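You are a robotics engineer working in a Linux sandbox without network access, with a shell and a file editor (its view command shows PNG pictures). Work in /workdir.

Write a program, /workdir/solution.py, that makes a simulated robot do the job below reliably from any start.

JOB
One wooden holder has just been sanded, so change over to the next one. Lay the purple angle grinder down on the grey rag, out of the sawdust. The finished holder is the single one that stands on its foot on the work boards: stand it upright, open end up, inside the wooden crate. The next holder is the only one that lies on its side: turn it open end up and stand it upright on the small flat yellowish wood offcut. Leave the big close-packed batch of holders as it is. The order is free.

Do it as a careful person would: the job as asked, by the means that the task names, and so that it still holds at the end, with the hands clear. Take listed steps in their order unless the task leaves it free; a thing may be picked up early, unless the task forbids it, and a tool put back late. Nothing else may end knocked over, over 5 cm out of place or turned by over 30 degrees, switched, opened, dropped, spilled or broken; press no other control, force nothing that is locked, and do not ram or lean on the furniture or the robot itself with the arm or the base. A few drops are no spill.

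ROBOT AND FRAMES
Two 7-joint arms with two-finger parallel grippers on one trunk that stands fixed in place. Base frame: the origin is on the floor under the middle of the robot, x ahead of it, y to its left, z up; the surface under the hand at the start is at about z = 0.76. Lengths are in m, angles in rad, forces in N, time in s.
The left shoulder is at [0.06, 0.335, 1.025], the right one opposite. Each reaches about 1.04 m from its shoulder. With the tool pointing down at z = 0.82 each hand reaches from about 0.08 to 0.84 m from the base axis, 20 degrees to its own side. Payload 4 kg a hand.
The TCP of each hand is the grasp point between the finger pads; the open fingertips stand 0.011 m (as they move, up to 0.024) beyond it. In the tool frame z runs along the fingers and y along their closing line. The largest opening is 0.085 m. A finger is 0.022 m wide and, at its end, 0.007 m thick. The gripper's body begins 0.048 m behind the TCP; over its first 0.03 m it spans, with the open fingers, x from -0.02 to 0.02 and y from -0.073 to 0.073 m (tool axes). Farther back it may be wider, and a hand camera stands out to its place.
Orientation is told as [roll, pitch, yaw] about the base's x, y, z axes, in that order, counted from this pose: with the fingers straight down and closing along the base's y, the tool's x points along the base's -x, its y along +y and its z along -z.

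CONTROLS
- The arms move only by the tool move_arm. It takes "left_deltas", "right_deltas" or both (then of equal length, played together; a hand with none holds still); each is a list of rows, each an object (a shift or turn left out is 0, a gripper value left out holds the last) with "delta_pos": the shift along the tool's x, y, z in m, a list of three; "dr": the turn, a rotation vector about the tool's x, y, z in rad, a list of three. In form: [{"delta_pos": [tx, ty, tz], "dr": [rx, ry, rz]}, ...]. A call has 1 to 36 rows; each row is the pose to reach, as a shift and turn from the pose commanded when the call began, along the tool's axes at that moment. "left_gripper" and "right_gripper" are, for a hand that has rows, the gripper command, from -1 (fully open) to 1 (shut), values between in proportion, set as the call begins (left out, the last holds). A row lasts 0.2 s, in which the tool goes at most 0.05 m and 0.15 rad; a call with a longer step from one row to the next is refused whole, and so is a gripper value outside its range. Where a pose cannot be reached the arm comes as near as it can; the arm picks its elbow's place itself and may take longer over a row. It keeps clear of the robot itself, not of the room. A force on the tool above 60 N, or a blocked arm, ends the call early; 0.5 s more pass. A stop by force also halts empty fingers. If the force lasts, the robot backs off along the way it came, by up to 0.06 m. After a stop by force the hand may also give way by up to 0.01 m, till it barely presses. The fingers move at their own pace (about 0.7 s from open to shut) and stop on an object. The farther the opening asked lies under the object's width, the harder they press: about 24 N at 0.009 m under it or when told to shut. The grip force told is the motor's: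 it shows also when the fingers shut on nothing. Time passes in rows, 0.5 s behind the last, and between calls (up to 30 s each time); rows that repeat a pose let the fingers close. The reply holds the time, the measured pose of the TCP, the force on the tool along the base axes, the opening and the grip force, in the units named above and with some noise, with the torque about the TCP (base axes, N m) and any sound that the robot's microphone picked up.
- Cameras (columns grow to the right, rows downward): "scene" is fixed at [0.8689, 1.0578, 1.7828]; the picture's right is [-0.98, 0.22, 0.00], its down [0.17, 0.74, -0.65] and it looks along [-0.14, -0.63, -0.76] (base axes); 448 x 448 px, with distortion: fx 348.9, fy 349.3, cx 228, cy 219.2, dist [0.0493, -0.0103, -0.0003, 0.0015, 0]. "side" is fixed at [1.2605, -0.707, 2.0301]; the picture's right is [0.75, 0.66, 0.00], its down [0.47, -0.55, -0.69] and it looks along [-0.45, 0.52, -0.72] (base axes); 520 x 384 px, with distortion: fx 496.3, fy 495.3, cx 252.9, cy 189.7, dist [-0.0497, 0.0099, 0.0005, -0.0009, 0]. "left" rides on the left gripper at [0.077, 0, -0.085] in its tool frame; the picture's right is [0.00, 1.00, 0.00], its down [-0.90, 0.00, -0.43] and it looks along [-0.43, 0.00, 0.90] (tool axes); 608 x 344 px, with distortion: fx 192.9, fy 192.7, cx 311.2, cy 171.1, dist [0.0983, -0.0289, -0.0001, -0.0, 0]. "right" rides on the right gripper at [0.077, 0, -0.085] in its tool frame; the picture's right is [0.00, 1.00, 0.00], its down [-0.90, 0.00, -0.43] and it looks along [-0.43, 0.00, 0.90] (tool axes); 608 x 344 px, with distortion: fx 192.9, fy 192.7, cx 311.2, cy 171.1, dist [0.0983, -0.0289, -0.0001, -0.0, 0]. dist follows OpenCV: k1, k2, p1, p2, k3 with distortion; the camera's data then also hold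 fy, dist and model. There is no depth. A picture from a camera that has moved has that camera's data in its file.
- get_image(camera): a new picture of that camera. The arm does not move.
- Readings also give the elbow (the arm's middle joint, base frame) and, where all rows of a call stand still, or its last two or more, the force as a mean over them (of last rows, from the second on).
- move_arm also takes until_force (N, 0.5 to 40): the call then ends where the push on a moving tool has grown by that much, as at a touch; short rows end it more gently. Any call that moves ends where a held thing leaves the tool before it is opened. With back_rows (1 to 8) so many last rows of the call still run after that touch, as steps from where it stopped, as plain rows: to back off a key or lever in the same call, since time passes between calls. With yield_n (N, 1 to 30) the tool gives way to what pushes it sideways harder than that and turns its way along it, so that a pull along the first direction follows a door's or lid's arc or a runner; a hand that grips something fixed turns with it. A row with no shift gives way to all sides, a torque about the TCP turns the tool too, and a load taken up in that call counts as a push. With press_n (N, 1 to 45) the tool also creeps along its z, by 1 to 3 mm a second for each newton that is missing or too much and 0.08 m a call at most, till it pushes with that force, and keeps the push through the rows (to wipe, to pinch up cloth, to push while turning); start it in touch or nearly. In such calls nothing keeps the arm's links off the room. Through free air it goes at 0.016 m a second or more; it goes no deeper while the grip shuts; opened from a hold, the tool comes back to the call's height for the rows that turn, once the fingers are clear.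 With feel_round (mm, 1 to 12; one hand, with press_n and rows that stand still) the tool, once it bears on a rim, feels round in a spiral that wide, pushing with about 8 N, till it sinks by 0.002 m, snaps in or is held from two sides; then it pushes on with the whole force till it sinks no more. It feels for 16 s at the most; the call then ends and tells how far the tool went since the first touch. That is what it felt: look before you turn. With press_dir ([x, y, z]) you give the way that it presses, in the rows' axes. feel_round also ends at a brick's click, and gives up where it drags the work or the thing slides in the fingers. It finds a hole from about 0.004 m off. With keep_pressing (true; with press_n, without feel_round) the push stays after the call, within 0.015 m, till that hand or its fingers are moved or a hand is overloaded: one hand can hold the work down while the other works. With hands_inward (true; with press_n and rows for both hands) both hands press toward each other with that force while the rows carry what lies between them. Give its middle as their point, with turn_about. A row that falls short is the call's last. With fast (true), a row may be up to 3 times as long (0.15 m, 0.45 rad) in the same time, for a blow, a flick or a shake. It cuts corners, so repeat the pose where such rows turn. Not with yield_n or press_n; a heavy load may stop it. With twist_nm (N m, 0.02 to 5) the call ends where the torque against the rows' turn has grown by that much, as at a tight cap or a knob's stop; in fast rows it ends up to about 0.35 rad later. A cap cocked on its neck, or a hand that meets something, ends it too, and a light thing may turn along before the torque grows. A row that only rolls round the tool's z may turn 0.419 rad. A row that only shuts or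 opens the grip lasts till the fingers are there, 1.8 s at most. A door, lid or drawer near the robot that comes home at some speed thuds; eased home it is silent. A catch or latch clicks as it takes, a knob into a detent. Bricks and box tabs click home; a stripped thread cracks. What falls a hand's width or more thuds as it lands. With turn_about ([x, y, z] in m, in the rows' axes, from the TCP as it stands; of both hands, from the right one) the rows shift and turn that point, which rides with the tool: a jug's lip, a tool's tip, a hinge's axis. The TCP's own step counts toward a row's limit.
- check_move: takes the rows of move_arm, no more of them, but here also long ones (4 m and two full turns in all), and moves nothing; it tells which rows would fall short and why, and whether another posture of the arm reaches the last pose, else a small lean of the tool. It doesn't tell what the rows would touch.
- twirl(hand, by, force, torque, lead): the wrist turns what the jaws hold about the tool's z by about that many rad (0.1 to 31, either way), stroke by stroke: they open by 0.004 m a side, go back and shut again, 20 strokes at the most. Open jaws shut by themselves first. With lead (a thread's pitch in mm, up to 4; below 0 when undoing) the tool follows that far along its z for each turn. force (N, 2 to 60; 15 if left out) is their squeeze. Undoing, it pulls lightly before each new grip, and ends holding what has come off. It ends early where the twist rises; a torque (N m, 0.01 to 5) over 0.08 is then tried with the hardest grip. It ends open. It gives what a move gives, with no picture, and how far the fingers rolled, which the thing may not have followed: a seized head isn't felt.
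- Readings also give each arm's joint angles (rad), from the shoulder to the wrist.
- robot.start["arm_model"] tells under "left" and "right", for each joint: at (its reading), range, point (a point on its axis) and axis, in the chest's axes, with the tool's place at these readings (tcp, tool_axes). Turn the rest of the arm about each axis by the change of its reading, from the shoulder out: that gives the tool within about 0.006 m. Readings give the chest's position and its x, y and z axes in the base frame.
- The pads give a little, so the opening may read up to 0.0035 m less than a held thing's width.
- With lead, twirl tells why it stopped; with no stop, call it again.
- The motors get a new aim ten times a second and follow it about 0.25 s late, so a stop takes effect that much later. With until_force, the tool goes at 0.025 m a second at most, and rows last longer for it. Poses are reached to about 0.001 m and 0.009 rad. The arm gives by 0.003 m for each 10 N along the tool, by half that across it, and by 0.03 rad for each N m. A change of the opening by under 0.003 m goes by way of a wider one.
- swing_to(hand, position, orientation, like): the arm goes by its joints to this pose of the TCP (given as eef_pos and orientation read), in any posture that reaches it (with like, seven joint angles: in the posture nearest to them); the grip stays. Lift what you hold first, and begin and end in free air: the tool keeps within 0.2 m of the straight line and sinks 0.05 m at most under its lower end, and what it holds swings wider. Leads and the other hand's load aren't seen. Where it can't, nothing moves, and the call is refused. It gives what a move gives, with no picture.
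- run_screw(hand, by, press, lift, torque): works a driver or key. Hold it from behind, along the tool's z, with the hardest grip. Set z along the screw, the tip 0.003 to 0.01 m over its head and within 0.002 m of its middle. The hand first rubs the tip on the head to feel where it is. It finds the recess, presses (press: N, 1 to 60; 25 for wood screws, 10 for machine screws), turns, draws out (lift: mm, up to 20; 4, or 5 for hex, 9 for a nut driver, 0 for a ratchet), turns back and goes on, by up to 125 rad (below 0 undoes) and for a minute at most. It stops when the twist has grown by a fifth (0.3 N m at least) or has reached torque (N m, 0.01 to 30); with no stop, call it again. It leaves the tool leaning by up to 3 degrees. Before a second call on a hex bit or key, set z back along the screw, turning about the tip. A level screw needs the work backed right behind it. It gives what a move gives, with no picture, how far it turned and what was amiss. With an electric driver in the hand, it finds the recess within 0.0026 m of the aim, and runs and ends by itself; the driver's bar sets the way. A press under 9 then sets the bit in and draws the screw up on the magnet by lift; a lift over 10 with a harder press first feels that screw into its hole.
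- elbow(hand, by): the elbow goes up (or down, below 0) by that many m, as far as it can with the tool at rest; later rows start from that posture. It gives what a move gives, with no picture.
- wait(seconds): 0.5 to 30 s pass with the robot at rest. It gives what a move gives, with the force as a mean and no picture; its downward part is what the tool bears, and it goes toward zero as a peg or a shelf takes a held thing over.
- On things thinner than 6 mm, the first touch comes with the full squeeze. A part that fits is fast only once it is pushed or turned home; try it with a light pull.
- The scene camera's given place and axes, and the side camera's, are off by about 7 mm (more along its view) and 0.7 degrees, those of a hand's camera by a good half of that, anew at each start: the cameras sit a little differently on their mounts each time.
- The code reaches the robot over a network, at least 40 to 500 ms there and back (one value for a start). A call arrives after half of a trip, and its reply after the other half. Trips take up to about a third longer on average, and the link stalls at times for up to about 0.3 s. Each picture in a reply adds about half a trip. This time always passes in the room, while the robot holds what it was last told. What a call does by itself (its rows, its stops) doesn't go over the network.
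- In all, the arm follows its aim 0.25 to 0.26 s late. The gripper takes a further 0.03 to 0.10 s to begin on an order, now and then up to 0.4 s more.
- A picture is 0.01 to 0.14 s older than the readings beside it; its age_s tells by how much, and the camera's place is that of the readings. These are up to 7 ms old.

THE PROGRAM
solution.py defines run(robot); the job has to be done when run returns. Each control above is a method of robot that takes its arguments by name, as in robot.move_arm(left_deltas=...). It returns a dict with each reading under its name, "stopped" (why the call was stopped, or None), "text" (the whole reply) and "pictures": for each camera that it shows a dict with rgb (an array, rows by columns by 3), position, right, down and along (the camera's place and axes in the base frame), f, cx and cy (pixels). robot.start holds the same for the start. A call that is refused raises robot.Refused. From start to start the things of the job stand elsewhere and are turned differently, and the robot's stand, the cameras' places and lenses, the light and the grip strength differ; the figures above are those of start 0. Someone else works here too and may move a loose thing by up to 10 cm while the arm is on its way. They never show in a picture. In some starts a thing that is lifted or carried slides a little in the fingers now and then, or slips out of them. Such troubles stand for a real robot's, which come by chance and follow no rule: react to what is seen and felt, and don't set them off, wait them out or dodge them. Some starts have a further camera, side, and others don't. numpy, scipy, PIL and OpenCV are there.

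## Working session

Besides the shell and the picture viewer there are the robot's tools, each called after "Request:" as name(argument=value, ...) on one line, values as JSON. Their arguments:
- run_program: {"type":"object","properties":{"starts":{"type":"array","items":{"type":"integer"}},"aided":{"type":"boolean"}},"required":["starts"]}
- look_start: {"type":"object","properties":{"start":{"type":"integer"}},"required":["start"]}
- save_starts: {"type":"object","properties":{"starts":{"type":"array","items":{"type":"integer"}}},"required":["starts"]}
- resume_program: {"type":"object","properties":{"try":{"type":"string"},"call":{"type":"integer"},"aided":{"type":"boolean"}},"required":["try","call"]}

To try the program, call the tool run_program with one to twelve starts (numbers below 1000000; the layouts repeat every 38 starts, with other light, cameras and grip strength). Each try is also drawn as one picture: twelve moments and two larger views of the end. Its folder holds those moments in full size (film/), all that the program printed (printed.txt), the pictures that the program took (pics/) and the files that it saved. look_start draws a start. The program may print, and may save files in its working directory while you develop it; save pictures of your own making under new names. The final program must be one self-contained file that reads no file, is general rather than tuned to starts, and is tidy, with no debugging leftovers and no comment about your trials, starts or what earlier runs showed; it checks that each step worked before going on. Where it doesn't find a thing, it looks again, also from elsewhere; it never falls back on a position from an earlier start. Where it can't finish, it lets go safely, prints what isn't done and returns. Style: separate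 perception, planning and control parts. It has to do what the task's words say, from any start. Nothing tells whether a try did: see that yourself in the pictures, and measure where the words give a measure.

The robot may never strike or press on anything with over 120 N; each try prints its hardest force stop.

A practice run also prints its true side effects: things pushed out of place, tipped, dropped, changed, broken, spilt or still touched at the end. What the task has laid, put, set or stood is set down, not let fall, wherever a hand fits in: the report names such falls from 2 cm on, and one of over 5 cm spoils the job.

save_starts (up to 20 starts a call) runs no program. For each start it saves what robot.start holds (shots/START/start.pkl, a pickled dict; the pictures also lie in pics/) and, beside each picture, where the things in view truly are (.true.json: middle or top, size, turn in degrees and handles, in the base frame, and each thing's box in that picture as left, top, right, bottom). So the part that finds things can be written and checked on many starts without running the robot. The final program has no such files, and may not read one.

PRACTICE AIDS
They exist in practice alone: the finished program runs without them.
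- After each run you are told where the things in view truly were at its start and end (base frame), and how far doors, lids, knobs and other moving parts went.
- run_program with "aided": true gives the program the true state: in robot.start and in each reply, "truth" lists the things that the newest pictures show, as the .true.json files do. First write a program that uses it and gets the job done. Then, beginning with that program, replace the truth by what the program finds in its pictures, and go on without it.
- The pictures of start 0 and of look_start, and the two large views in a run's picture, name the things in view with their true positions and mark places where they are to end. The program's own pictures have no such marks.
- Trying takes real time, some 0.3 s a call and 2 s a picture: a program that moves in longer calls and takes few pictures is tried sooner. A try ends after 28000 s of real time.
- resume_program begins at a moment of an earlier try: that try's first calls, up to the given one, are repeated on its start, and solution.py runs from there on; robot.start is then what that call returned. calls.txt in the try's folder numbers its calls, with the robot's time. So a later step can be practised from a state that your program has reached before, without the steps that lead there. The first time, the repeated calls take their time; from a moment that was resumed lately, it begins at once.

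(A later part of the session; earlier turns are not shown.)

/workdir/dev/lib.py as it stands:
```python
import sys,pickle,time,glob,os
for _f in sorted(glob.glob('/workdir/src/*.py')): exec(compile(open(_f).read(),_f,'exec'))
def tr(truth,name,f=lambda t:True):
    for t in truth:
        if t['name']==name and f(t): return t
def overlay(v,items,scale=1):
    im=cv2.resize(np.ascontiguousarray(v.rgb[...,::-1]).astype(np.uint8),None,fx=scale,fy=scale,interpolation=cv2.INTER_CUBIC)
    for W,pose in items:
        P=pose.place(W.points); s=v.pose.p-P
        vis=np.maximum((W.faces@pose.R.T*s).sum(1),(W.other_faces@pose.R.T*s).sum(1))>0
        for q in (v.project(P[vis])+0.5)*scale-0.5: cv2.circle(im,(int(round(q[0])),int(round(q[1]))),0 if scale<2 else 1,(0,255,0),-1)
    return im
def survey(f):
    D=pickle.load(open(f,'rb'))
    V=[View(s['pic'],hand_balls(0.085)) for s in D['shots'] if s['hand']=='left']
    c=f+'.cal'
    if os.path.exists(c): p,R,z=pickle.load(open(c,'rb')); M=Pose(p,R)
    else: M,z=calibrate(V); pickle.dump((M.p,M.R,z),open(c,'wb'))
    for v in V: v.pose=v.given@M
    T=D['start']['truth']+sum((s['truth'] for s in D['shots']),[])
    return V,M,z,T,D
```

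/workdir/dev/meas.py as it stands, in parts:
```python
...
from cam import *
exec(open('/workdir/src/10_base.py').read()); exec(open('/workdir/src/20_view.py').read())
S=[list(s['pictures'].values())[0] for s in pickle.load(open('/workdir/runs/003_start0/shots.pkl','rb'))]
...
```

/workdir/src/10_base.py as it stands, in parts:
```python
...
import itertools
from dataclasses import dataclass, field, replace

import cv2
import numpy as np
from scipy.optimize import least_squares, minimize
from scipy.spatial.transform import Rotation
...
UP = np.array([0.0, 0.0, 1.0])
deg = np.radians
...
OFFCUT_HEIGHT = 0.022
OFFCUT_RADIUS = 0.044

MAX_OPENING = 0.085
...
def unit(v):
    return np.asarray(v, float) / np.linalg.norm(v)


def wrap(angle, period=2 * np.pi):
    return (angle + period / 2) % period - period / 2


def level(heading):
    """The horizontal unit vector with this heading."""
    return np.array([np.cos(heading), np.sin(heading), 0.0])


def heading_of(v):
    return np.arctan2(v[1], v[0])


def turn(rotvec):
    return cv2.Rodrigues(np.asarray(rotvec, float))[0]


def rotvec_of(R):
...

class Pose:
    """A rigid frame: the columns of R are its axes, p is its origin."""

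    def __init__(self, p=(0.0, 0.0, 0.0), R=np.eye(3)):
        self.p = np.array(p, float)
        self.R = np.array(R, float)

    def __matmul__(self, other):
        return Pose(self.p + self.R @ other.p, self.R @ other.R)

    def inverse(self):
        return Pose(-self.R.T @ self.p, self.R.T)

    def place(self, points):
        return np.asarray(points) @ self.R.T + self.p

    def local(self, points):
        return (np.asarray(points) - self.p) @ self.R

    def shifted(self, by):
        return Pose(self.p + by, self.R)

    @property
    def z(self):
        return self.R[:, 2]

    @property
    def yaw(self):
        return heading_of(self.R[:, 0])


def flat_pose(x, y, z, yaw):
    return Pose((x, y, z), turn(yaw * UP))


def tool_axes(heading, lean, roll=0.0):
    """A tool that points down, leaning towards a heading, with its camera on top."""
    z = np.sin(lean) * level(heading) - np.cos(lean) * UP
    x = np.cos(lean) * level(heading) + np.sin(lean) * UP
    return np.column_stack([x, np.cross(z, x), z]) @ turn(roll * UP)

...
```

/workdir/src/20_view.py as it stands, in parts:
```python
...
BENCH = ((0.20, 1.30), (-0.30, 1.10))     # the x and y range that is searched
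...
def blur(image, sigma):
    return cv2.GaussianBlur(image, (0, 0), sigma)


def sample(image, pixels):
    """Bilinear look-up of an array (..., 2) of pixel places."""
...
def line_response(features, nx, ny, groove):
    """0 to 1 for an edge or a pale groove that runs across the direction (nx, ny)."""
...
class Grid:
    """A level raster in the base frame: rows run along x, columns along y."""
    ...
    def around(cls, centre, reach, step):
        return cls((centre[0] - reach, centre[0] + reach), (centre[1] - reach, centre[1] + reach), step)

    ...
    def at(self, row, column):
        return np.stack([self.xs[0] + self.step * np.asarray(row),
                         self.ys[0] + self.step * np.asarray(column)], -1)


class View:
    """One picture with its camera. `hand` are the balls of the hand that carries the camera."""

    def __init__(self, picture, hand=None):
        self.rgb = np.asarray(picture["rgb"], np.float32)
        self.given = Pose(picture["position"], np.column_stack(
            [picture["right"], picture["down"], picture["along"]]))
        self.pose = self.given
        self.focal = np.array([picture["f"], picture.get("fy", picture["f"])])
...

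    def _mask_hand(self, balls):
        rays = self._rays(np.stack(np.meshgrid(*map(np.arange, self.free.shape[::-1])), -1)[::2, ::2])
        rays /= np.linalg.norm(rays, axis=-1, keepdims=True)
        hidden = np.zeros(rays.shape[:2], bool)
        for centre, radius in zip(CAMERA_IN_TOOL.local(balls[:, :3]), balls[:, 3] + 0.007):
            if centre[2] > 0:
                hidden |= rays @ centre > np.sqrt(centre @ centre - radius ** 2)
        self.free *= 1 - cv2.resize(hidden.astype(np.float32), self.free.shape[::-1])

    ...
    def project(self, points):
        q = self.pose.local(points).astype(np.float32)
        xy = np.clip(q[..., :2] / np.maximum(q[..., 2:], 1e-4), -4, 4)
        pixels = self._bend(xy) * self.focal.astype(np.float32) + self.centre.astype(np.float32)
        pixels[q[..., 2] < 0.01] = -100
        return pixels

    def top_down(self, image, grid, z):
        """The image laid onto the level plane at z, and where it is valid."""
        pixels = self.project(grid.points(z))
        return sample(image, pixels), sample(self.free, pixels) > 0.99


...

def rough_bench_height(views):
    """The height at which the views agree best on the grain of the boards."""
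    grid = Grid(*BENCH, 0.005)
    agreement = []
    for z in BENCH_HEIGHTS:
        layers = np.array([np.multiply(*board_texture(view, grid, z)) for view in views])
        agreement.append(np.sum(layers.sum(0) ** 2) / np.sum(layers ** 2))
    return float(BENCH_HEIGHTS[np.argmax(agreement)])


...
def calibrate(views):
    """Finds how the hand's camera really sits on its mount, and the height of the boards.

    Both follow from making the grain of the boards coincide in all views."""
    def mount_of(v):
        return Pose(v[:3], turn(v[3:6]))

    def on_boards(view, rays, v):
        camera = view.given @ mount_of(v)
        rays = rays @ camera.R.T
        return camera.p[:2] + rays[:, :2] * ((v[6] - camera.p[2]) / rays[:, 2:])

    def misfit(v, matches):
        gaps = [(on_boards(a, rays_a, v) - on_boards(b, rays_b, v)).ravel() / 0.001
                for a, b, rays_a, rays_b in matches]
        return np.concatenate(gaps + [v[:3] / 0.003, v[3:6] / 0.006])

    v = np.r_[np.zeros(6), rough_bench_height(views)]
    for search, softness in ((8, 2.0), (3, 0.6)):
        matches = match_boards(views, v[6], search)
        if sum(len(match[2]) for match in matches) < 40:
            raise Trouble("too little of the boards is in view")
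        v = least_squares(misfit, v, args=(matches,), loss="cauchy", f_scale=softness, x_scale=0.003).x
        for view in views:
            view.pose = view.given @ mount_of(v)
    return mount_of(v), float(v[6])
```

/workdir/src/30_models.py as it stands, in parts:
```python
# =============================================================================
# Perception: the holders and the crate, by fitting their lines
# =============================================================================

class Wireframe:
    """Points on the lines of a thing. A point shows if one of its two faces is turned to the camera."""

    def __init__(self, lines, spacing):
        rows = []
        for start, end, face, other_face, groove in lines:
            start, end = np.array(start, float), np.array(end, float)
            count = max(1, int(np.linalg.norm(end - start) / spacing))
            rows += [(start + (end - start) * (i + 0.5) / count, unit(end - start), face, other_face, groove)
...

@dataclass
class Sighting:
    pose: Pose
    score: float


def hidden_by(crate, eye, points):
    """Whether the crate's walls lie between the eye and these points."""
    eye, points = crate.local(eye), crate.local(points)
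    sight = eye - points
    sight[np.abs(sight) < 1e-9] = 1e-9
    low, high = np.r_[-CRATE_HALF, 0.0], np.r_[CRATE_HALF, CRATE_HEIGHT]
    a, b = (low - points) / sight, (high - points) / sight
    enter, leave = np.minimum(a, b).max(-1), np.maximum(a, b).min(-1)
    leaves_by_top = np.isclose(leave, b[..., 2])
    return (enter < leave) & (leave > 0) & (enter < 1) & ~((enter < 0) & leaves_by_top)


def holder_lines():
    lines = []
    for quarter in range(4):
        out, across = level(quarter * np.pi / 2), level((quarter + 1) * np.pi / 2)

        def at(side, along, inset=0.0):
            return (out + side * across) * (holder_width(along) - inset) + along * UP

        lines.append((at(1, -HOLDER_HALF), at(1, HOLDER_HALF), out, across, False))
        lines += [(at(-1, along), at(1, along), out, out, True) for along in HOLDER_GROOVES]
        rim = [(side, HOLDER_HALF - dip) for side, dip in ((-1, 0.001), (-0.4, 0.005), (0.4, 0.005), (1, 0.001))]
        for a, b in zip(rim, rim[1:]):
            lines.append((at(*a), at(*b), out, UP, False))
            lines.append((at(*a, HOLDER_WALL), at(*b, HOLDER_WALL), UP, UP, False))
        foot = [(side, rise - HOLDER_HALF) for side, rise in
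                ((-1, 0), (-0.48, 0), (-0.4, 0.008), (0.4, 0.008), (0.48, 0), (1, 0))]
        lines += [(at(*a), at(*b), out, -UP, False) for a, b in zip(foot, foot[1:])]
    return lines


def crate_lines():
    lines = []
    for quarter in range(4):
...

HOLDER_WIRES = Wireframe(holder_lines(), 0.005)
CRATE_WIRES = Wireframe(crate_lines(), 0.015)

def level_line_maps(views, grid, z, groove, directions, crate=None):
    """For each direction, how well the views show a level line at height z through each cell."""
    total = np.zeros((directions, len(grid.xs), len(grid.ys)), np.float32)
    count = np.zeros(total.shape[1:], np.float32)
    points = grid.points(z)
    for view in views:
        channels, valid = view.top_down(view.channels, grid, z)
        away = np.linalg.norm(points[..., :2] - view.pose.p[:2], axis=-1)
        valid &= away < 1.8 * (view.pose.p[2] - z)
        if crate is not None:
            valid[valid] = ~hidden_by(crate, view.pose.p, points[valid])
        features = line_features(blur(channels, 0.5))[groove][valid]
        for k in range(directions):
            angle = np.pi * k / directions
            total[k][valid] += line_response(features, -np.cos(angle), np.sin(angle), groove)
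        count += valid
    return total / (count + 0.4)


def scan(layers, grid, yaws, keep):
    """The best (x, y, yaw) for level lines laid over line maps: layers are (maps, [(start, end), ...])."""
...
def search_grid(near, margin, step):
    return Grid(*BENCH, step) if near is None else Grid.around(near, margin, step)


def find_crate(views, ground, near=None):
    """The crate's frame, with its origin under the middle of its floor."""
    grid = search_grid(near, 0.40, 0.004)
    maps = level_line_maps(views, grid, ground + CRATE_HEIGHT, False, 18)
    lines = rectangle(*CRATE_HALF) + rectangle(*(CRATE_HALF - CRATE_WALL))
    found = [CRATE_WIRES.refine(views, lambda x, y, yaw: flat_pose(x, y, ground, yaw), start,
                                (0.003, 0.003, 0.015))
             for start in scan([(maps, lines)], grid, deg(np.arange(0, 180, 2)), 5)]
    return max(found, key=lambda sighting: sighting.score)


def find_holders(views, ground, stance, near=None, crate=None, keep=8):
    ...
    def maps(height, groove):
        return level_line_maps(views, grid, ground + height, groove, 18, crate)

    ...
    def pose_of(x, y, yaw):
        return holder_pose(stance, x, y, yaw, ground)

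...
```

View /workdir/dev/m.png

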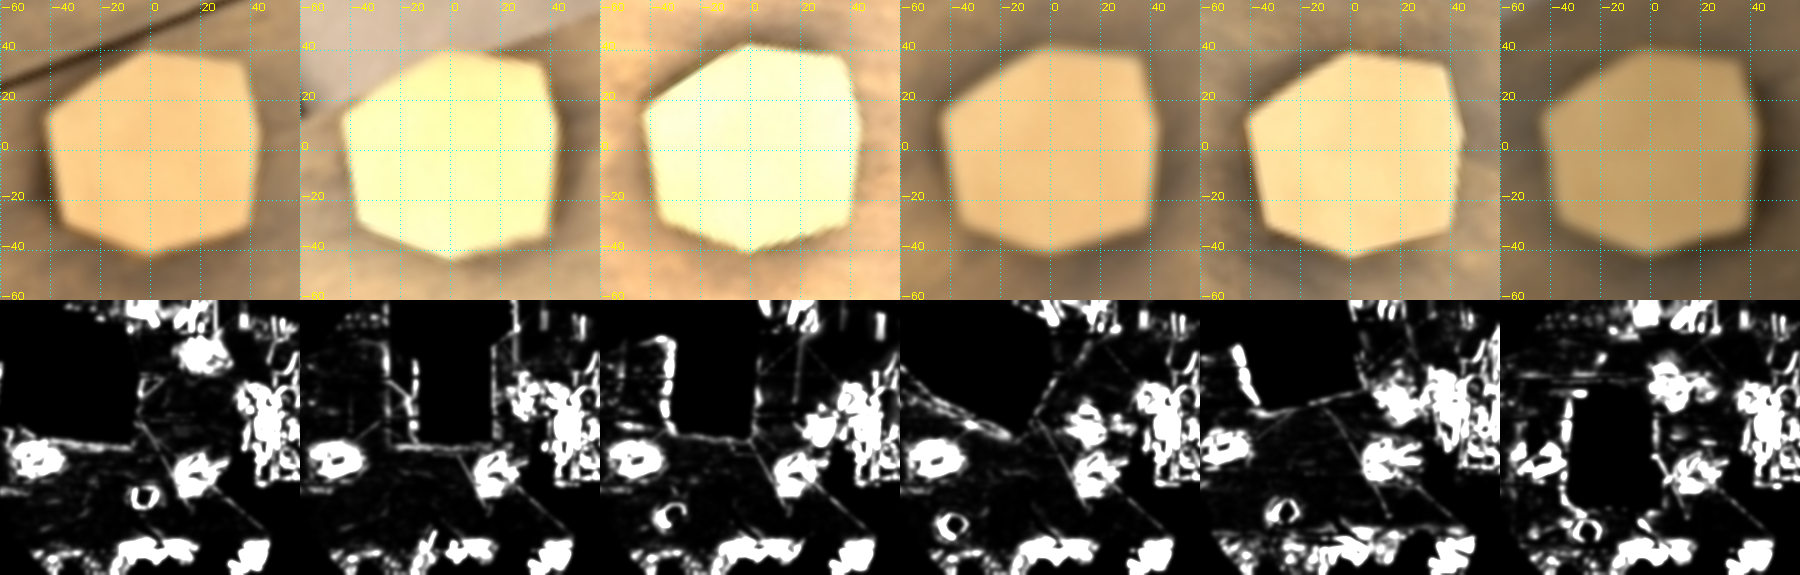

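```bash
cd /workdir; python3 - <<'E'
p='/workdir/src/10_base.py'; s=open(p).read()
a=s.index('class Pose:'); b=s.index('def flat_pose')
s=s[:a]+'''class Pose:
    """A rigid frame, or an array of them: the columns of R are the axes, p is the origin."""

    def __init__(self, p=(0.0, 0.0, 0.0), R=np.eye(3)):
        self.p = np.array(p, float)
        self.R = np.array(np.broadcast_to(R, self.p.shape + (3,)), float)

    @classmethod
    def stack(cls, poses):
        return cls([pose.p for pose in poses], [pose.R for pose in poses])

    def __getitem__(self, index):
        return Pose(self.p[index], self.R[index])

    def __len__(self):
        return len(self.p)

    def __matmul__(self, other):
        return Pose(self.p + (self.R @ other.p[..., None])[..., 0], self.R @ other.R)

    def inverse(self):
        return Pose(-self.R.T @ self.p, self.R.T)

    def place(self, points):
        """Points of this frame in the base frame."""
        origin = self.p if self.p.ndim == 1 else self.p[..., None, :]
        return np.asarray(points) @ np.swapaxes(self.R, -1, -2) + origin

    def local(self, points):
        return (np.asarray(points) - self.p) @ self.R

    def shifted(self, by):
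        return Pose(self.p + by, self.R)

    def backed(self, distance):
        return self.shifted(-distance * self.z)

    def spun(self, angle):
        """Turned about the vertical through its origin."""
        return Pose(self.p, turn(angle * UP) @ self.R)

    @property
    def z(self):
        return self.R[..., 2]

    @property
    def yaw(self):
        return heading_of(self.R[..., 0])


'''+s[b:]
s=s.replace('''def heading_of(v):
    return np.arctan2(v[1], v[0])
''','''def heading_of(v):
    return np.arctan2(v[..., 1], v[..., 0])


def gap(a, b):
    """The horizontal distance between two points."""
    return np.linalg.norm(np.asarray(a)[..., :2] - np.asarray(b)[..., :2], axis=-1)
''')
s=s.replace('''OFFCUT_RADIUS = 0.044
''','''OFFCUT_OUTLINE = np.array([(-45, 17), (-3, 44), (35, 39), (41, 11), (37, -28), (-2, -39), (-38, -27)]) / 1000

# The grinder's x runs along its body towards the head, its y towards the sanding pad.
GRINDER_RADIUS = 0.030
GRINDER_TAIL, GRINDER_SEAM, GRINDER_NECK, GRINDER_NOSE = -0.122, -0.027, 0.090, 0.153
GRINDER_PAD = np.array([0.122, 0.058, 0.0])
GRINDER_PAD_RADIUS = 0.055
GRINDER_LYING_HEIGHT = 0.034   # of its axis
''')
open(p,'w').write(s)

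p='/workdir/src/30_models.py'; s=open(p).read()
a=s.index('class Wireframe:'); b=s.index('def hidden_by')
s=s[:a]+'''@dataclass
class Sighting:
    pose: Pose
    score: float


class Model:
    """The look of a thing; subclasses tell how well a view bears out each of some poses."""

    doubt = 0.0    # a weight of silent evidence, so that poses of which little is seen score low

    def evidence(self, view, poses, crate):
        """For each pose: the weighted response of the model's points, and their summed weight."""
        raise NotImplementedError

    def score(self, views, poses, crate=None):
        response, weight = np.sum([self.evidence(view, poses, crate) for view in views], 0)
        return response / (weight + self.doubt)

    def refine(self, views, pose_of, start, steps, crate=None, rounds=4):
        """Climbs the score over the parameters of pose_of, with ever finer steps."""
        offsets = np.array(list(itertools.product((0, -1, 1), repeat=len(start))))
        best, steps = np.array(start, float), np.array(steps, float)
        for _ in range(rounds):
            for _ in range(4):
                trials = best + offsets * steps
                scores = self.score(views, Pose.stack([pose_of(*trial) for trial in trials]), crate)
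                best = trials[np.argmax(scores)]
                if np.argmax(scores) == 0:
                    break
            steps /= 2
        return Sighting(pose_of(*best), float(scores.max()))


class Wireframe(Model):
    """Points on the lines of a thing. A point shows if one of its two faces is turned to the camera."""

    def __init__(self, lines, spacing):
        rows = []
        for start, end, face, other_face, groove in lines:
            start, end = np.array(start, float), np.array(end, float)
            count = max(1, int(np.linalg.norm(end - start) / spacing))
            rows += [(start + (end - start) * (i + 0.5) / count, unit(end - start), face, other_face, groove)
                     for i in range(count)]
        self.points, self.tangents, self.faces, self.other_faces, self.groove = map(np.array, zip(*rows))
        self.doubt = 0.06 * len(self.points)

    def evidence(self, view, poses, crate):
        points = poses.place(self.points)
        sight = (view.pose.p - points) @ poses.R
        distance = np.linalg.norm(sight, axis=-1)
        facing = np.maximum(np.sum(self.faces * sight, -1), np.sum(self.other_faces * sight, -1)) / distance
        pixels = view.project(points)
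        weight = np.clip((facing - 0.1 * self.groove) / 0.15, 0, 1) * view.sees(points, pixels, crate)
        run = view.project(poses.place(self.points + 0.002 * self.tangents)) - pixels
        run /= np.linalg.norm(run, axis=-1, keepdims=True) + 1e-9
        response = np.empty_like(weight)
        for groove in set(self.groove.tolist()):
            of = self.groove == groove
            response[:, of] = line_response(sample(view.lines[groove], pixels[:, of]),
                                            -run[:, of, 1], run[:, of, 0], groove)
        return np.sum(response * weight, 1), np.sum(weight, 1)


'''+s[s.index('def holder_lines'):]
hid=open(p).read(); hid=hid[b:hid.index('def holder_lines')]
s=s.replace('''HOLDER_WIRES =''','''OFFCUT_SIDES = list(zip(OFFCUT_OUTLINE, np.roll(OFFCUT_OUTLINE, 1, 0)))
OFFCUT_WIRES = Wireframe([((*a, OFFCUT_HEIGHT), (*b, OFFCUT_HEIGHT), UP, UP, False) for a, b in OFFCUT_SIDES], 0.005)
HOLDER_WIRES =''')
s=s.replace("the holders and the crate, by","holders, crate and offcut, by")
s=s.replace('''def level_line_maps(views, grid, z, groove, directions, crate=None):''','''def level_line_maps(views, grid, z, groove, crate=None, directions=18):''')
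s=s.replace('''    points = grid.points(z)
    for view in views:
        channels, valid = view.top_down(view.channels, grid, z)
        away = np.linalg.norm(points[..., :2] - view.pose.p[:2], axis=-1)
        valid &= away < 1.8 * (view.pose.p[2] - z)
        if crate is not None:
            valid[valid] = ~hidden_by(crate, view.pose.p, points[valid])
''','''    for view in views:
        channels, valid = view.top_down(view.channels, grid, z, crate, 2.5)
''')
s=s.replace("False, 18)","False)").replace("groove, 18, crate)","groove, crate)")
s+='''

def find_offcut(views, ground, near=None, crate=None):
    """The offcut's frame on the boards: a seven-sided outline that is paler than what lies round it."""
    grid = search_grid(near, 0.20, 0.0025)
    top = ground + OFFCUT_HEIGHT
    maps = level_line_maps(views, grid, top, False, crate)
    found = []
    for start in scan([(maps, OFFCUT_SIDES)], grid, deg(np.arange(0, 360, 8)), 6):
        for extra in deg((0, 90, 180, 270)):
            found.append(OFFCUT_WIRES.refine(views, lambda x, y, yaw: flat_pose(x, y, ground, yaw),
                                             np.add(start, (0, 0, extra)), (0.002, 0.002, 0.08), crate, 3))
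    for sighting in found:
        sighting.score *= outline_paleness(views, sighting.pose, crate)
    return max(found, key=lambda sighting: sighting.score)


def outline_paleness(views, offcut, crate):
    """The share of the offcut's outline along which it is paler inside than outside."""
    outline = OFFCUT_WIRES.points
    paler, seen = 0.0, 1.0
    for view in views:
        inner, outer = (offcut.place(outline * (scale, scale, 1)) for scale in (0.85, 1.15))
        pixels = view.project(np.array([inner, outer]))
        weight = view.sees(outer, pixels[1], crate)
        paler += weight @ np.clip(np.subtract(*sample(view.channels, pixels)[..., 0]) / 0.06, 0, 1)
        seen += weight.sum()
    return paler / seen
'''
open(p,'w').write(s)

p='/workdir/src/20_view.py'; s=open(p).read()
s=s.replace('class View:',hid+'class View:')
a=s.index('    def top_down'); b=s.index('def rough_bench_height')
s=s[:a]+'''    def sees(self, points, pixels, crate=None):
        """A weight for each point: 0 where it is hidden, and less for a far one than for a near one."""
        weight = sample(self.free, pixels) * np.minimum(1, 0.35 / np.linalg.norm(points - self.pose.p, axis=-1))
        return weight if crate is None else weight * ~hidden_by(crate, self.pose.p, points)

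    def top_down(self, image, grid, z, crate=None, slant=1.3):
        """The image laid onto the level plane at z, and where that is in view at no more than this slant."""
        points = grid.points(z)
        pixels = self.project(points)
        valid = (sample(self.free, pixels) > 0.99) & (gap(points, self.pose.p) < slant * (self.pose.p[2] - z))
        if crate is not None:
            valid[valid] = ~hidden_by(crate, self.pose.p, points[valid])
        return sample(image, pixels), valid


def board_texture(view, grid, z, crate=None):
    grey, valid = view.top_down(view.log[..., 1], grid, z, crate)
    weight = valid.astype(np.float32)
    grain = blur(grey, 1.0) - blur(grey * weight, 6.0) / np.maximum(blur(weight, 6.0), 1e-3)
    return np.tanh(grain / 0.06), valid


'''+s[b:]
open(p,'w').write(s)
E
cat > src/40_colour.py <<'E'


# =============================================================================
# Perception: grinder, rag and bare boards, by colour and parallax
# =============================================================================

def ramp(value, zero, one):
    return np.clip((value - zero) / (one - zero), 0, 1)


def grinder_colours(view):
    """Per pixel: how purple, how black or purple, and how red it is, against the wood all round."""
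    wood = np.median(view.channels[::4, ::4][view.free[::4, ::4] > 0.5], 0)
    light, blue, green = np.moveaxis(view.channels - wood, -1, 0)
    purple = ramp(blue, 0.30, 0.45) * ramp(green, -0.35, -0.60) * ramp(green + 0.4 * blue, -0.05, -0.25)
    body = np.maximum(purple, ramp(blue, 0.2, 0.35) * ramp(light, -0.3, -0.6))
    red = ramp(blue, 0.0, -0.2) * ramp(green, -0.8, -1.3)
    return blur(np.stack([purple, body, red], -1).astype(np.float32), 0.8)


class GrinderBody(Model):
    """A round body, purple in front and black behind, told from what lies beside and beyond it."""

    def __init__(self):
        rows = []    # along the axis, beside it as seen, the weights of purple and of body
        for along in np.arange(GRINDER_TAIL + 0.014, GRINDER_NECK - 0.004, 0.008):
            purple = 1.0 if along > GRINDER_SEAM else -1.0
            for side in (-1, 1):
                rows += [(along, side * share * GRINDER_RADIUS, purple / 2, 0.5) for share in (0.5, 0.88)]
                if along < 0.05:
                    rows.append((along, side * 1.15 * GRINDER_RADIUS, -0.5, -0.7))
        for beside in np.linspace(-0.02, 0.02, 6):
            rows += [(GRINDER_NECK + 0.006, beside, -1, 0), (GRINDER_TAIL - 0.008, beside, 0, -0.5)]
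        self.along, self.beside, *weights = np.array(rows).T
        self.weights = np.transpose(weights)
        self.worth = np.maximum(self.weights.sum(1), self.weights[:, 1]).clip(0)
        self.doubt = 0.15 * self.worth.sum()

    def evidence(self, view, poses, crate):
        centres = poses.place(np.outer(self.along, (1, 0, 0)))
        across = np.cross(poses.R[:, None, :, 0], view.pose.p - centres)
        points = centres + self.beside[:, None] * across / np.linalg.norm(across, axis=-1, keepdims=True)
        pixels = view.project(points)
        weight = view.sees(points, pixels, crate)
        response = np.sum(sample(view.grinder_colours, pixels)[..., :2] * self.weights, -1)
        return np.sum(response * weight, 1), weight @ self.worth


GRINDER_BODY = GrinderBody()


def with_pad(views, body):
    """The grinder's frame, rolled about its axis to where the red rim of the pad shows."""
    angles = np.linspace(0, 2 * np.pi, 36, endpoint=False)
    rim = GRINDER_PAD + GRINDER_PAD_RADIUS * np.stack([np.cos(angles), 0 * angles, np.sin(angles)], -1)
    poses = Pose.stack([body @ Pose(R=turn([roll, 0, 0])) for roll in angles])
    red = sum(sample(blur(view.grinder_colours[..., 2], 3), view.project(poses.place(rim))).sum(1)
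              for view in views)
    return poses[np.argmax(red)]


def find_grinder(views, ground, near=None, crate=None):
    grid = search_grid(near, 0.30, 0.005)
    z = ground + GRINDER_LYING_HEIGHT
    layers = [view.top_down(view.grinder_colours[..., 0], grid, z, crate, 2.5) for view in views]
    purple = sum(colour * valid for colour, valid in layers) / (sum(valid for _, valid in layers) + 0.5)
    middle = grid.at(*np.unravel_index(np.argmax(blur(purple, 5)), purple.shape))
    starts = [(*(middle - (GRINDER_SEAM + GRINDER_NECK) / 2 * level(yaw)[:2]), z, yaw)
              for yaw in deg(np.arange(0, 360, 10))]
    start = starts[np.argmax(GRINDER_BODY.score(views, Pose.stack([flat_pose(*s) for s in starts]), crate))]
    body = GRINDER_BODY.refine(views, flat_pose, start, (0.008, 0.008, 0.004, 0.08), crate)
    return Sighting(with_pad(views, body.pose), body.score)


def mosaic(views, grid, z, crate):
    """The median colour channels over the views on a level plane; NaN where none sees it."""
    layers = [view.top_down(view.channels, grid, z, crate, 1.8) for view in views]
    colours = np.sort([np.where(valid[..., None], colour, np.inf) for colour, valid in layers], 0)
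    count = sum(valid.astype(int) for _, valid in layers)
    middle = np.take_along_axis(colours, (count // 2)[None, ..., None].clip(0, len(views) - 1), 0)[0]
    return np.where(count[..., None] > 0, middle, np.nan)


def relief(views, grid, ground, crate):
    """Where the views disagree on the plane of the boards (0 to 1), and how many see each cell."""
    grain, valid = map(np.array, zip(*(board_texture(view, grid, ground, crate) for view in views)))
    grain, count = grain * valid, valid.sum(0)
    spread = (np.sum(grain ** 2, 0) - grain.sum(0) ** 2 / count.clip(1)) / (count - 1).clip(1)
    return ramp(blur(spread.astype(np.float32), 2), 0.08, 0.25), count


def disc(radius, grid):
    size = 2 * int(radius / grid.step) + 1
    return cv2.getStructuringElement(cv2.MORPH_ELLIPSE, (size, size))


def disc_mean(image, radius, grid):
    kernel = disc(radius, grid).astype(np.float32)
    return cv2.filter2D(image.astype(np.float32), -1, kernel / kernel.sum())


def find_rag(views, ground, crate):
    """The points (x, y) that the rag covers, or None: an evenly grey patch with folds, amid wood."""
    grid = Grid(*BENCH, 0.004)
    colours = mosaic(views, grid, ground + 0.012, crate)
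    folds, _ = relief(views, grid, ground, crate)
    wood = np.nanmedian(colours[folds < 0.1], 0)
    light, blue, green = np.moveaxis(np.nan_to_num(colours - wood), -1, 0)
    mottle = np.sqrt(np.maximum(blur(blue ** 2, 3) - blur(blue, 3) ** 2, 0))
    grey = (ramp(blue, 0.04, 0.12) * ramp(blue, 0.42, 0.32) * ramp(np.abs(green), 0.35, 0.22)
            * ramp(light, -0.9, -0.6))
    surround = (4 * disc_mean(grey, 0.20, grid) - 2.25 * disc_mean(grey, 0.15, grid)) / 1.75
    score = disc_mean(grey * (0.3 + 0.7 * folds) * ramp(mottle, 0.09, 0.05), 0.07, grid) - 0.7 * surround
    seed = np.unravel_index(np.argmax(score), score.shape)
    if score[seed] < 0.2:
        return None
    away = gap(grid.points(0), grid.at(*seed))
    cloth, boards = np.median(blue[away < 0.06]), np.median(blue[(away > 0.15) & (away < 0.2)])
    alike = np.abs(blur(blue, 0.7) - cloth - 0.03) < 0.03 + 0.35 * (cloth - boards)
    mask = cv2.morphologyEx((alike & (away < 0.16)).astype(np.uint8), cv2.MORPH_CLOSE, disc(0.005, grid))
    labels = cv2.connectedComponents(cv2.morphologyEx(mask, cv2.MORPH_OPEN, disc(0.025, grid)))[1]
    core = labels[(away < 0.05) & (labels > 0)]
    return grid.at(*np.nonzero(labels == np.bincount(core).argmax())) if len(core) else None


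def find_bare_boards(views, ground, crate):
    """Places (x, y) with nothing on the boards within a holder's length."""
    grid = Grid(*BENCH, 0.004)
    raised, count = relief(views, grid, ground, crate)
    bare = disc_mean((raised > 0.5) | (count < 2), 0.075, grid) < 0.06
    return grid.at(*(8 * np.argwhere(bare[::8, ::8]).T))
E
python3 - <<'E'
p='/workdir/src/20_view.py'; s=open(p).read()
s=s.replace('''    def _mask_hand''','''    @cached_property
    def grinder_colours(self):
        return grinder_colours(self)

    def _mask_hand''')
open(p,'w').write(s)
p='/workdir/src/10_base.py'; s=open(p).read()
s=s.replace("from dataclasses import dataclass, field, replace\n","from dataclasses import dataclass, replace\nfrom functools import cached_property\n").replace("least_squares, minimize","least_squares")
open(p,'w').write(s)
E
cat > dev/t_find2.py <<'E'
exec(open('/workdir/dev/lib.py').read())
out=[]
for f in sorted(glob.glob('/workdir/runs/004_*/shots.pkl')):
    V,M,z,T,D=survey(f)
    c=find_crate(V,z).pose
    t=time.time(); o=find_offcut(V,z,crate=c); to=tr(T,'wood offcut'); 
    s=f"{f[-22:-10]} off {np.round((flat_pose(*to['centre'],deg(to['yaw'])).local(o.pose.p)[:2])*1000,1)} {np.degrees(wrap(o.pose.yaw-deg(to['yaw']))):.0f} {o.score:.2f} {time.time()-t:.1f}"
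    t=time.time(); g=find_grinder(V,z,crate=c); tg=tr(T,'angle grinder')
    s+=f" | gr {np.round((g.pose.p-tg['centre'])*1000,1)} {np.degrees(g.pose.yaw):.1f} pad {np.round(g.pose.R[:,1],2)} {g.score:.2f} {time.time()-t:.1f}"
    t=time.time(); r=find_rag(V,z,c)
    s+=f" | rag {np.round((r.mean(0)-tr(T,'grey rag')['centre'][:2])*1000)} {len(r)*0.004**2:.3f} {time.time()-t:.1f}"
    print(s)
    G=Grid(*BENCH,0.004); im=np.clip(np.nan_to_num(mosaic(V,G,z+0.012,c)[...,0]-3.5)*120,0,255).astype(np.uint8); im=cv2.cvtColor(im,8)
    i=np.round((r-G.at(0,0))/0.004).astype(int); im[i[:,0],i[:,1],1]=255
    i=np.round((find_bare_boards(V,z,c)-G.at(0,0))/0.004).astype(int); 
    for a,b in i: cv2.circle(im,(int(b),int(a)),1,(0,0,255),-1)
    out.append(im[::-1,::-1])
cv2.imwrite('/workdir/dev/m.png',np.vstack([np.hstack(out[:3]),np.hstack(out[3:])]))
E
python3 dev/t_find2.py
```

```text
s/004_start0 off [ 2.2 -2.9] 0 0.74 5.2 | gr [ 0.5 -1.   0.5] -6.3 pad [0.11 0.99 0.  ] 0.72 1.1 | rag [ -2. -26.] 0.030 0.7
/004_start11 off [ 1.4 -3.8] -1 0.76 5.6 | gr [ 2.  -1.5  2.6] -6.6 pad [ 0.11  0.98 -0.17] 0.69 0.7 | rag [ 46. -12.] 0.015 0.7
/004_start13 off [ 2.4 -0.8] -0 0.74 4.8 | gr [ 2.5 -4.  -2. ] -8.0 pad [0.12 0.86 0.5 ] 0.41 0.9 | rag [-352.  365.] 0.015 0.5
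s/004_start2 off [ 1.4 -1.4] 1 0.70 3.9 | gr [ 2.5  0.  -0.9] -6.9 pad [ 0.12  0.98 -0.17] 0.71 0.8 | rag [34.  1.] 0.014 0.5
s/004_start4 off [ 3.5 -4.1] -1 0.75 3.2 | gr [ 2.5 -3.   3.2] -6.3 pad [0.11 0.99 0.  ] 0.70 0.7 | rag [  2. -31.] 0.032 0.5
s/004_start5 off [ 0.9 -2.9] 0 0.74 3.7 | gr [ 2.  -2.5 -0.5] -7.1 pad [ 0.12  0.98 -0.17] 0.70 0.7 | rag [  5. -28.] 0.032 0.5
```

View /workdir/dev/m.png

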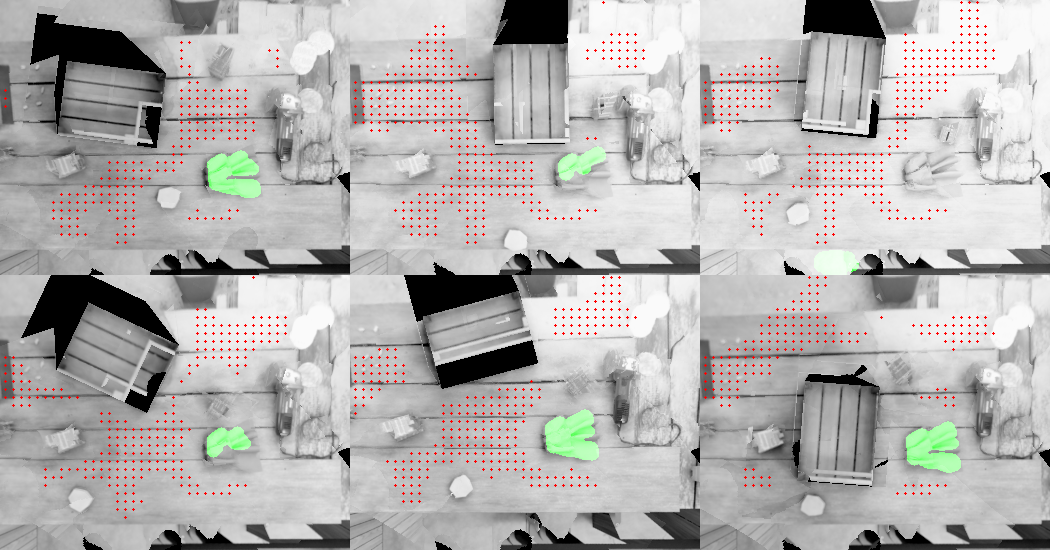

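```bash
cd /workdir; cat > dev/t_rag.py <<'E'
exec(open('/workdir/dev/lib.py').read())
out=[]
for s in (13,11,2):
    V,M,z,T,D=survey(f'/workdir/runs/004_start{s}/shots.pkl')
    G=Grid.around((0.6,0.18),0.22,0.002); row=[]
    for i in (0,6,7):
        v=V[i]; im,ok=v.top_down(v.rgb,G,z+0.012,None,1.8); ch,ok=v.top_down(v.channels,G,z+0.012,None,1.8)
        b=np.clip((ch[...,1]+0.7)*400,0,255)*ok
        row+=[(im[...,::-1]*ok[...,None])[::-1,::-1],np.repeat(b[::-1,::-1,None],3,2)]
    out.append(np.hstack(row))
cv2.imwrite('/workdir/dev/m.png',np.vstack(out).astype(np.uint8))
E
python3 dev/t_rag.py
```

```text
(no output)
```

View /workdir/dev/m.png

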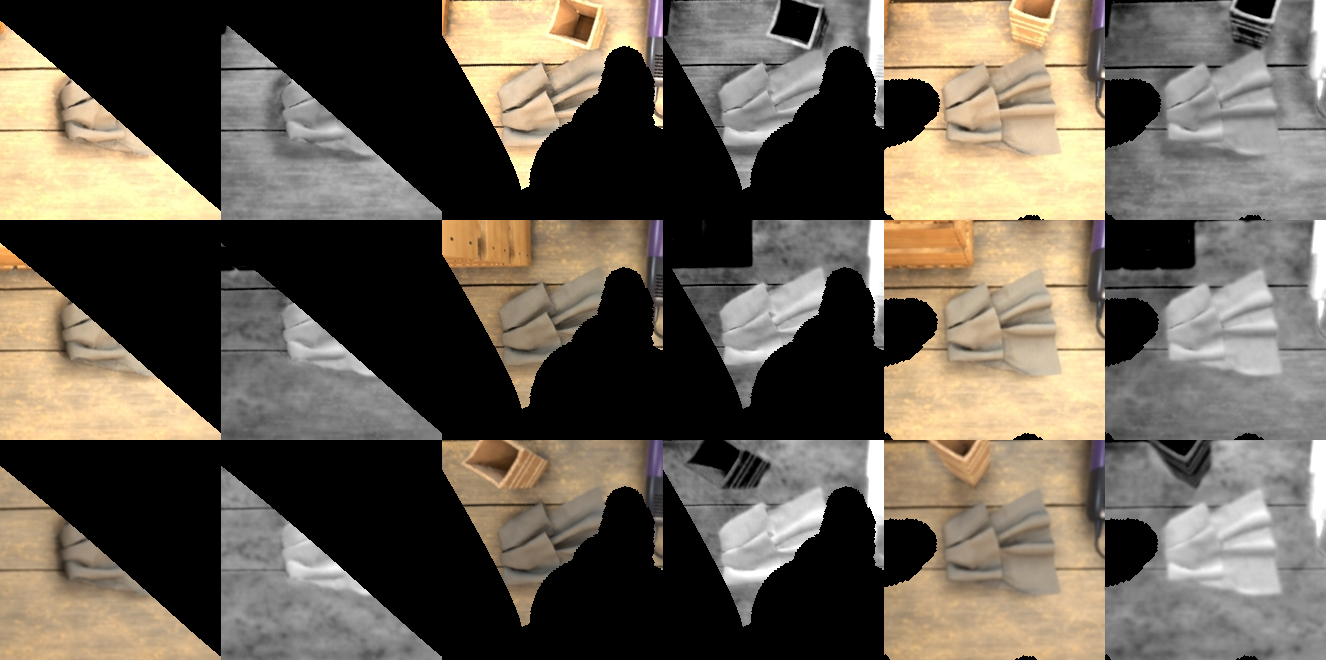

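```bash
cd /workdir; python3 - <<'E'
p='/workdir/src/40_colour.py'; s=open(p).read()
s=s[:s.index('def mosaic')]+'''def disc(radius, grid):
    size = 2 * int(radius / grid.step) + 1
    return cv2.getStructuringElement(cv2.MORPH_ELLIPSE, (size, size))


def disc_mean(image, radius, grid):
    kernel = disc(radius, grid).astype(np.float32)
    return cv2.filter2D(image.astype(np.float32), -1, kernel / kernel.sum())


def filled_hull(mask):
    hull = np.zeros(mask.shape, np.uint8)
    if mask.any():
        cv2.fillConvexPoly(hull, cv2.convexHull(np.argwhere(mask)[:, ::-1].astype(np.int32)), 1)
    return hull > 0


class BenchMap:
    """The bench from above. Views agree on the grain of bare boards, and disagree on what is raised."""

    def __init__(self, views, ground, crate):
        self.grid = grid = Grid(*BENCH, 0.004)
        grain, valid = map(np.array, zip(*(board_texture(view, grid, ground, crate) for view in views)))
        grain, self.count = grain * valid, valid.sum(0)
        power = np.sum(grain ** 2, 0) / self.count.clip(1)
        shared = (grain.sum(0) ** 2 - self.count * power) / (self.count * (self.count - 1)).clip(1)
        spread = np.where(self.count > 1, power - shared, 0)
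        self.raised = ramp(blur(spread, 2), 0.08, 0.25)
        flat = blur(shared, 6) > 0.6 * blur(power, 6) + 0.01
        self.top = filled_hull(cv2.morphologyEx(flat.astype(np.uint8), cv2.MORPH_OPEN, disc(0.02, grid)) > 0)

    def bare_places(self):
        """Places (x, y) on the bench with nothing on the boards close by."""
        bare = disc_mean((self.raised > 0.5) | (self.count < 2) | ~self.top, 0.07, self.grid) < 0.06
        return self.grid.at(*(8 * np.argwhere(bare[::8, ::8]).T))


def greyness(views, grid, ground, crate):
    """Blue against green from above, chiefly from the nearest view, and where that is known."""
    z = ground + 0.012
    total, weights = 0.0, 1e-6
    for view in views:
        log, valid = view.top_down(view.log, grid, z, crate, 1.8)
        weight = valid * (log[..., 1] < np.log(260)) / np.sum((grid.points(z) - view.pose.p) ** 2, -1) ** 3
        total, weights = total + weight * (log[..., 2] - log[..., 1]), weights + weight
    known = weights > 1e-3
    return np.where(known, total / weights, np.median((total / weights)[known])).astype(np.float32), known


def find_rag(views, ground, crate, bench, near=None):
    """The points (x, y) that the rag covers, or None: an evenly grey patch with folds, amid warmer wood."""
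    grid = bench.grid
    grey, known = greyness(views, grid, ground, crate)
    ring = [(0.16 * level(a)[:2] / grid.step).round().astype(int) for a in np.arange(12) * np.pi / 6]
    smooth = blur(grey, 5)
    wood = np.median([np.roll(smooth, offset, (0, 1)) for offset in ring], 0)
    mottle = np.sqrt(np.maximum(blur(grey ** 2, 3) - blur(grey, 3) ** 2, 0))
    cloth = ramp(grey - wood, 0.02, 0.07) * ramp(grey - wood, 0.26, 0.20) * ramp(mottle, 0.06, 0.03)
    if near is None:
        score = disc_mean(cloth * bench.top * (0.3 + 0.7 * bench.raised), 0.07, grid)
    else:
        score = disc_mean(cloth, 0.08, grid) * (gap(grid.points(0), near) < 0.13)
    seed = np.unravel_index(np.argmax(score), score.shape)
    if score[seed] < 0.25:
        return None
    away = gap(grid.points(0), grid.at(*seed))
    contrast = np.median(grey[away < 0.06]) - wood[seed]
    alike = (np.abs((blur(grey, 0.7) - wood[seed]) / contrast - 1.15) < 0.65) & (away < 0.16) & known
    mask = cv2.morphologyEx(alike.astype(np.uint8), cv2.MORPH_CLOSE, disc(0.005, grid))
    labels = cv2.connectedComponents(cv2.morphologyEx(mask, cv2.MORPH_OPEN, disc(0.025, grid)))[1]
    core = labels[(away < 0.05) & (labels > 0)]
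    return grid.at(*np.nonzero(filled_hull(labels == np.bincount(core).argmax()))) if len(core) else None
'''
open(p,'w').write(s)
p='/workdir/dev/t_find2.py'; s=open(p).read()
s=s.replace("r=find_rag(V,z,c)","B=BenchMap(V,z,c); r=find_rag(V,z,c,B)").replace("find_bare_boards(V,z,c)","B.bare_places()").replace("np.clip(np.nan_to_num(mosaic(V,G,z+0.012,c)[...,0]-3.5)*120,0,255)","(np.clip((greyness(V,G,z,c)[0]+0.5)*500,0,255)*(0.5+0.5*B.top))")
open(p,'w').write(s)
E
python3 dev/t_find2.py | sed 's/off.*| rag/rag/'
```

```text
s/004_start0 rag [  4. -30.] 0.038 0.8
/004_start11 rag [  5. -33.] 0.038 1.1
/004_start13 rag [  6. -30.] 0.039 1.2
s/004_start2 rag [  6. -28.] 0.039 1.3
s/004_start4 rag [  5. -33.] 0.037 2.1
s/004_start5 rag [  5. -30.] 0.038 1.0
```

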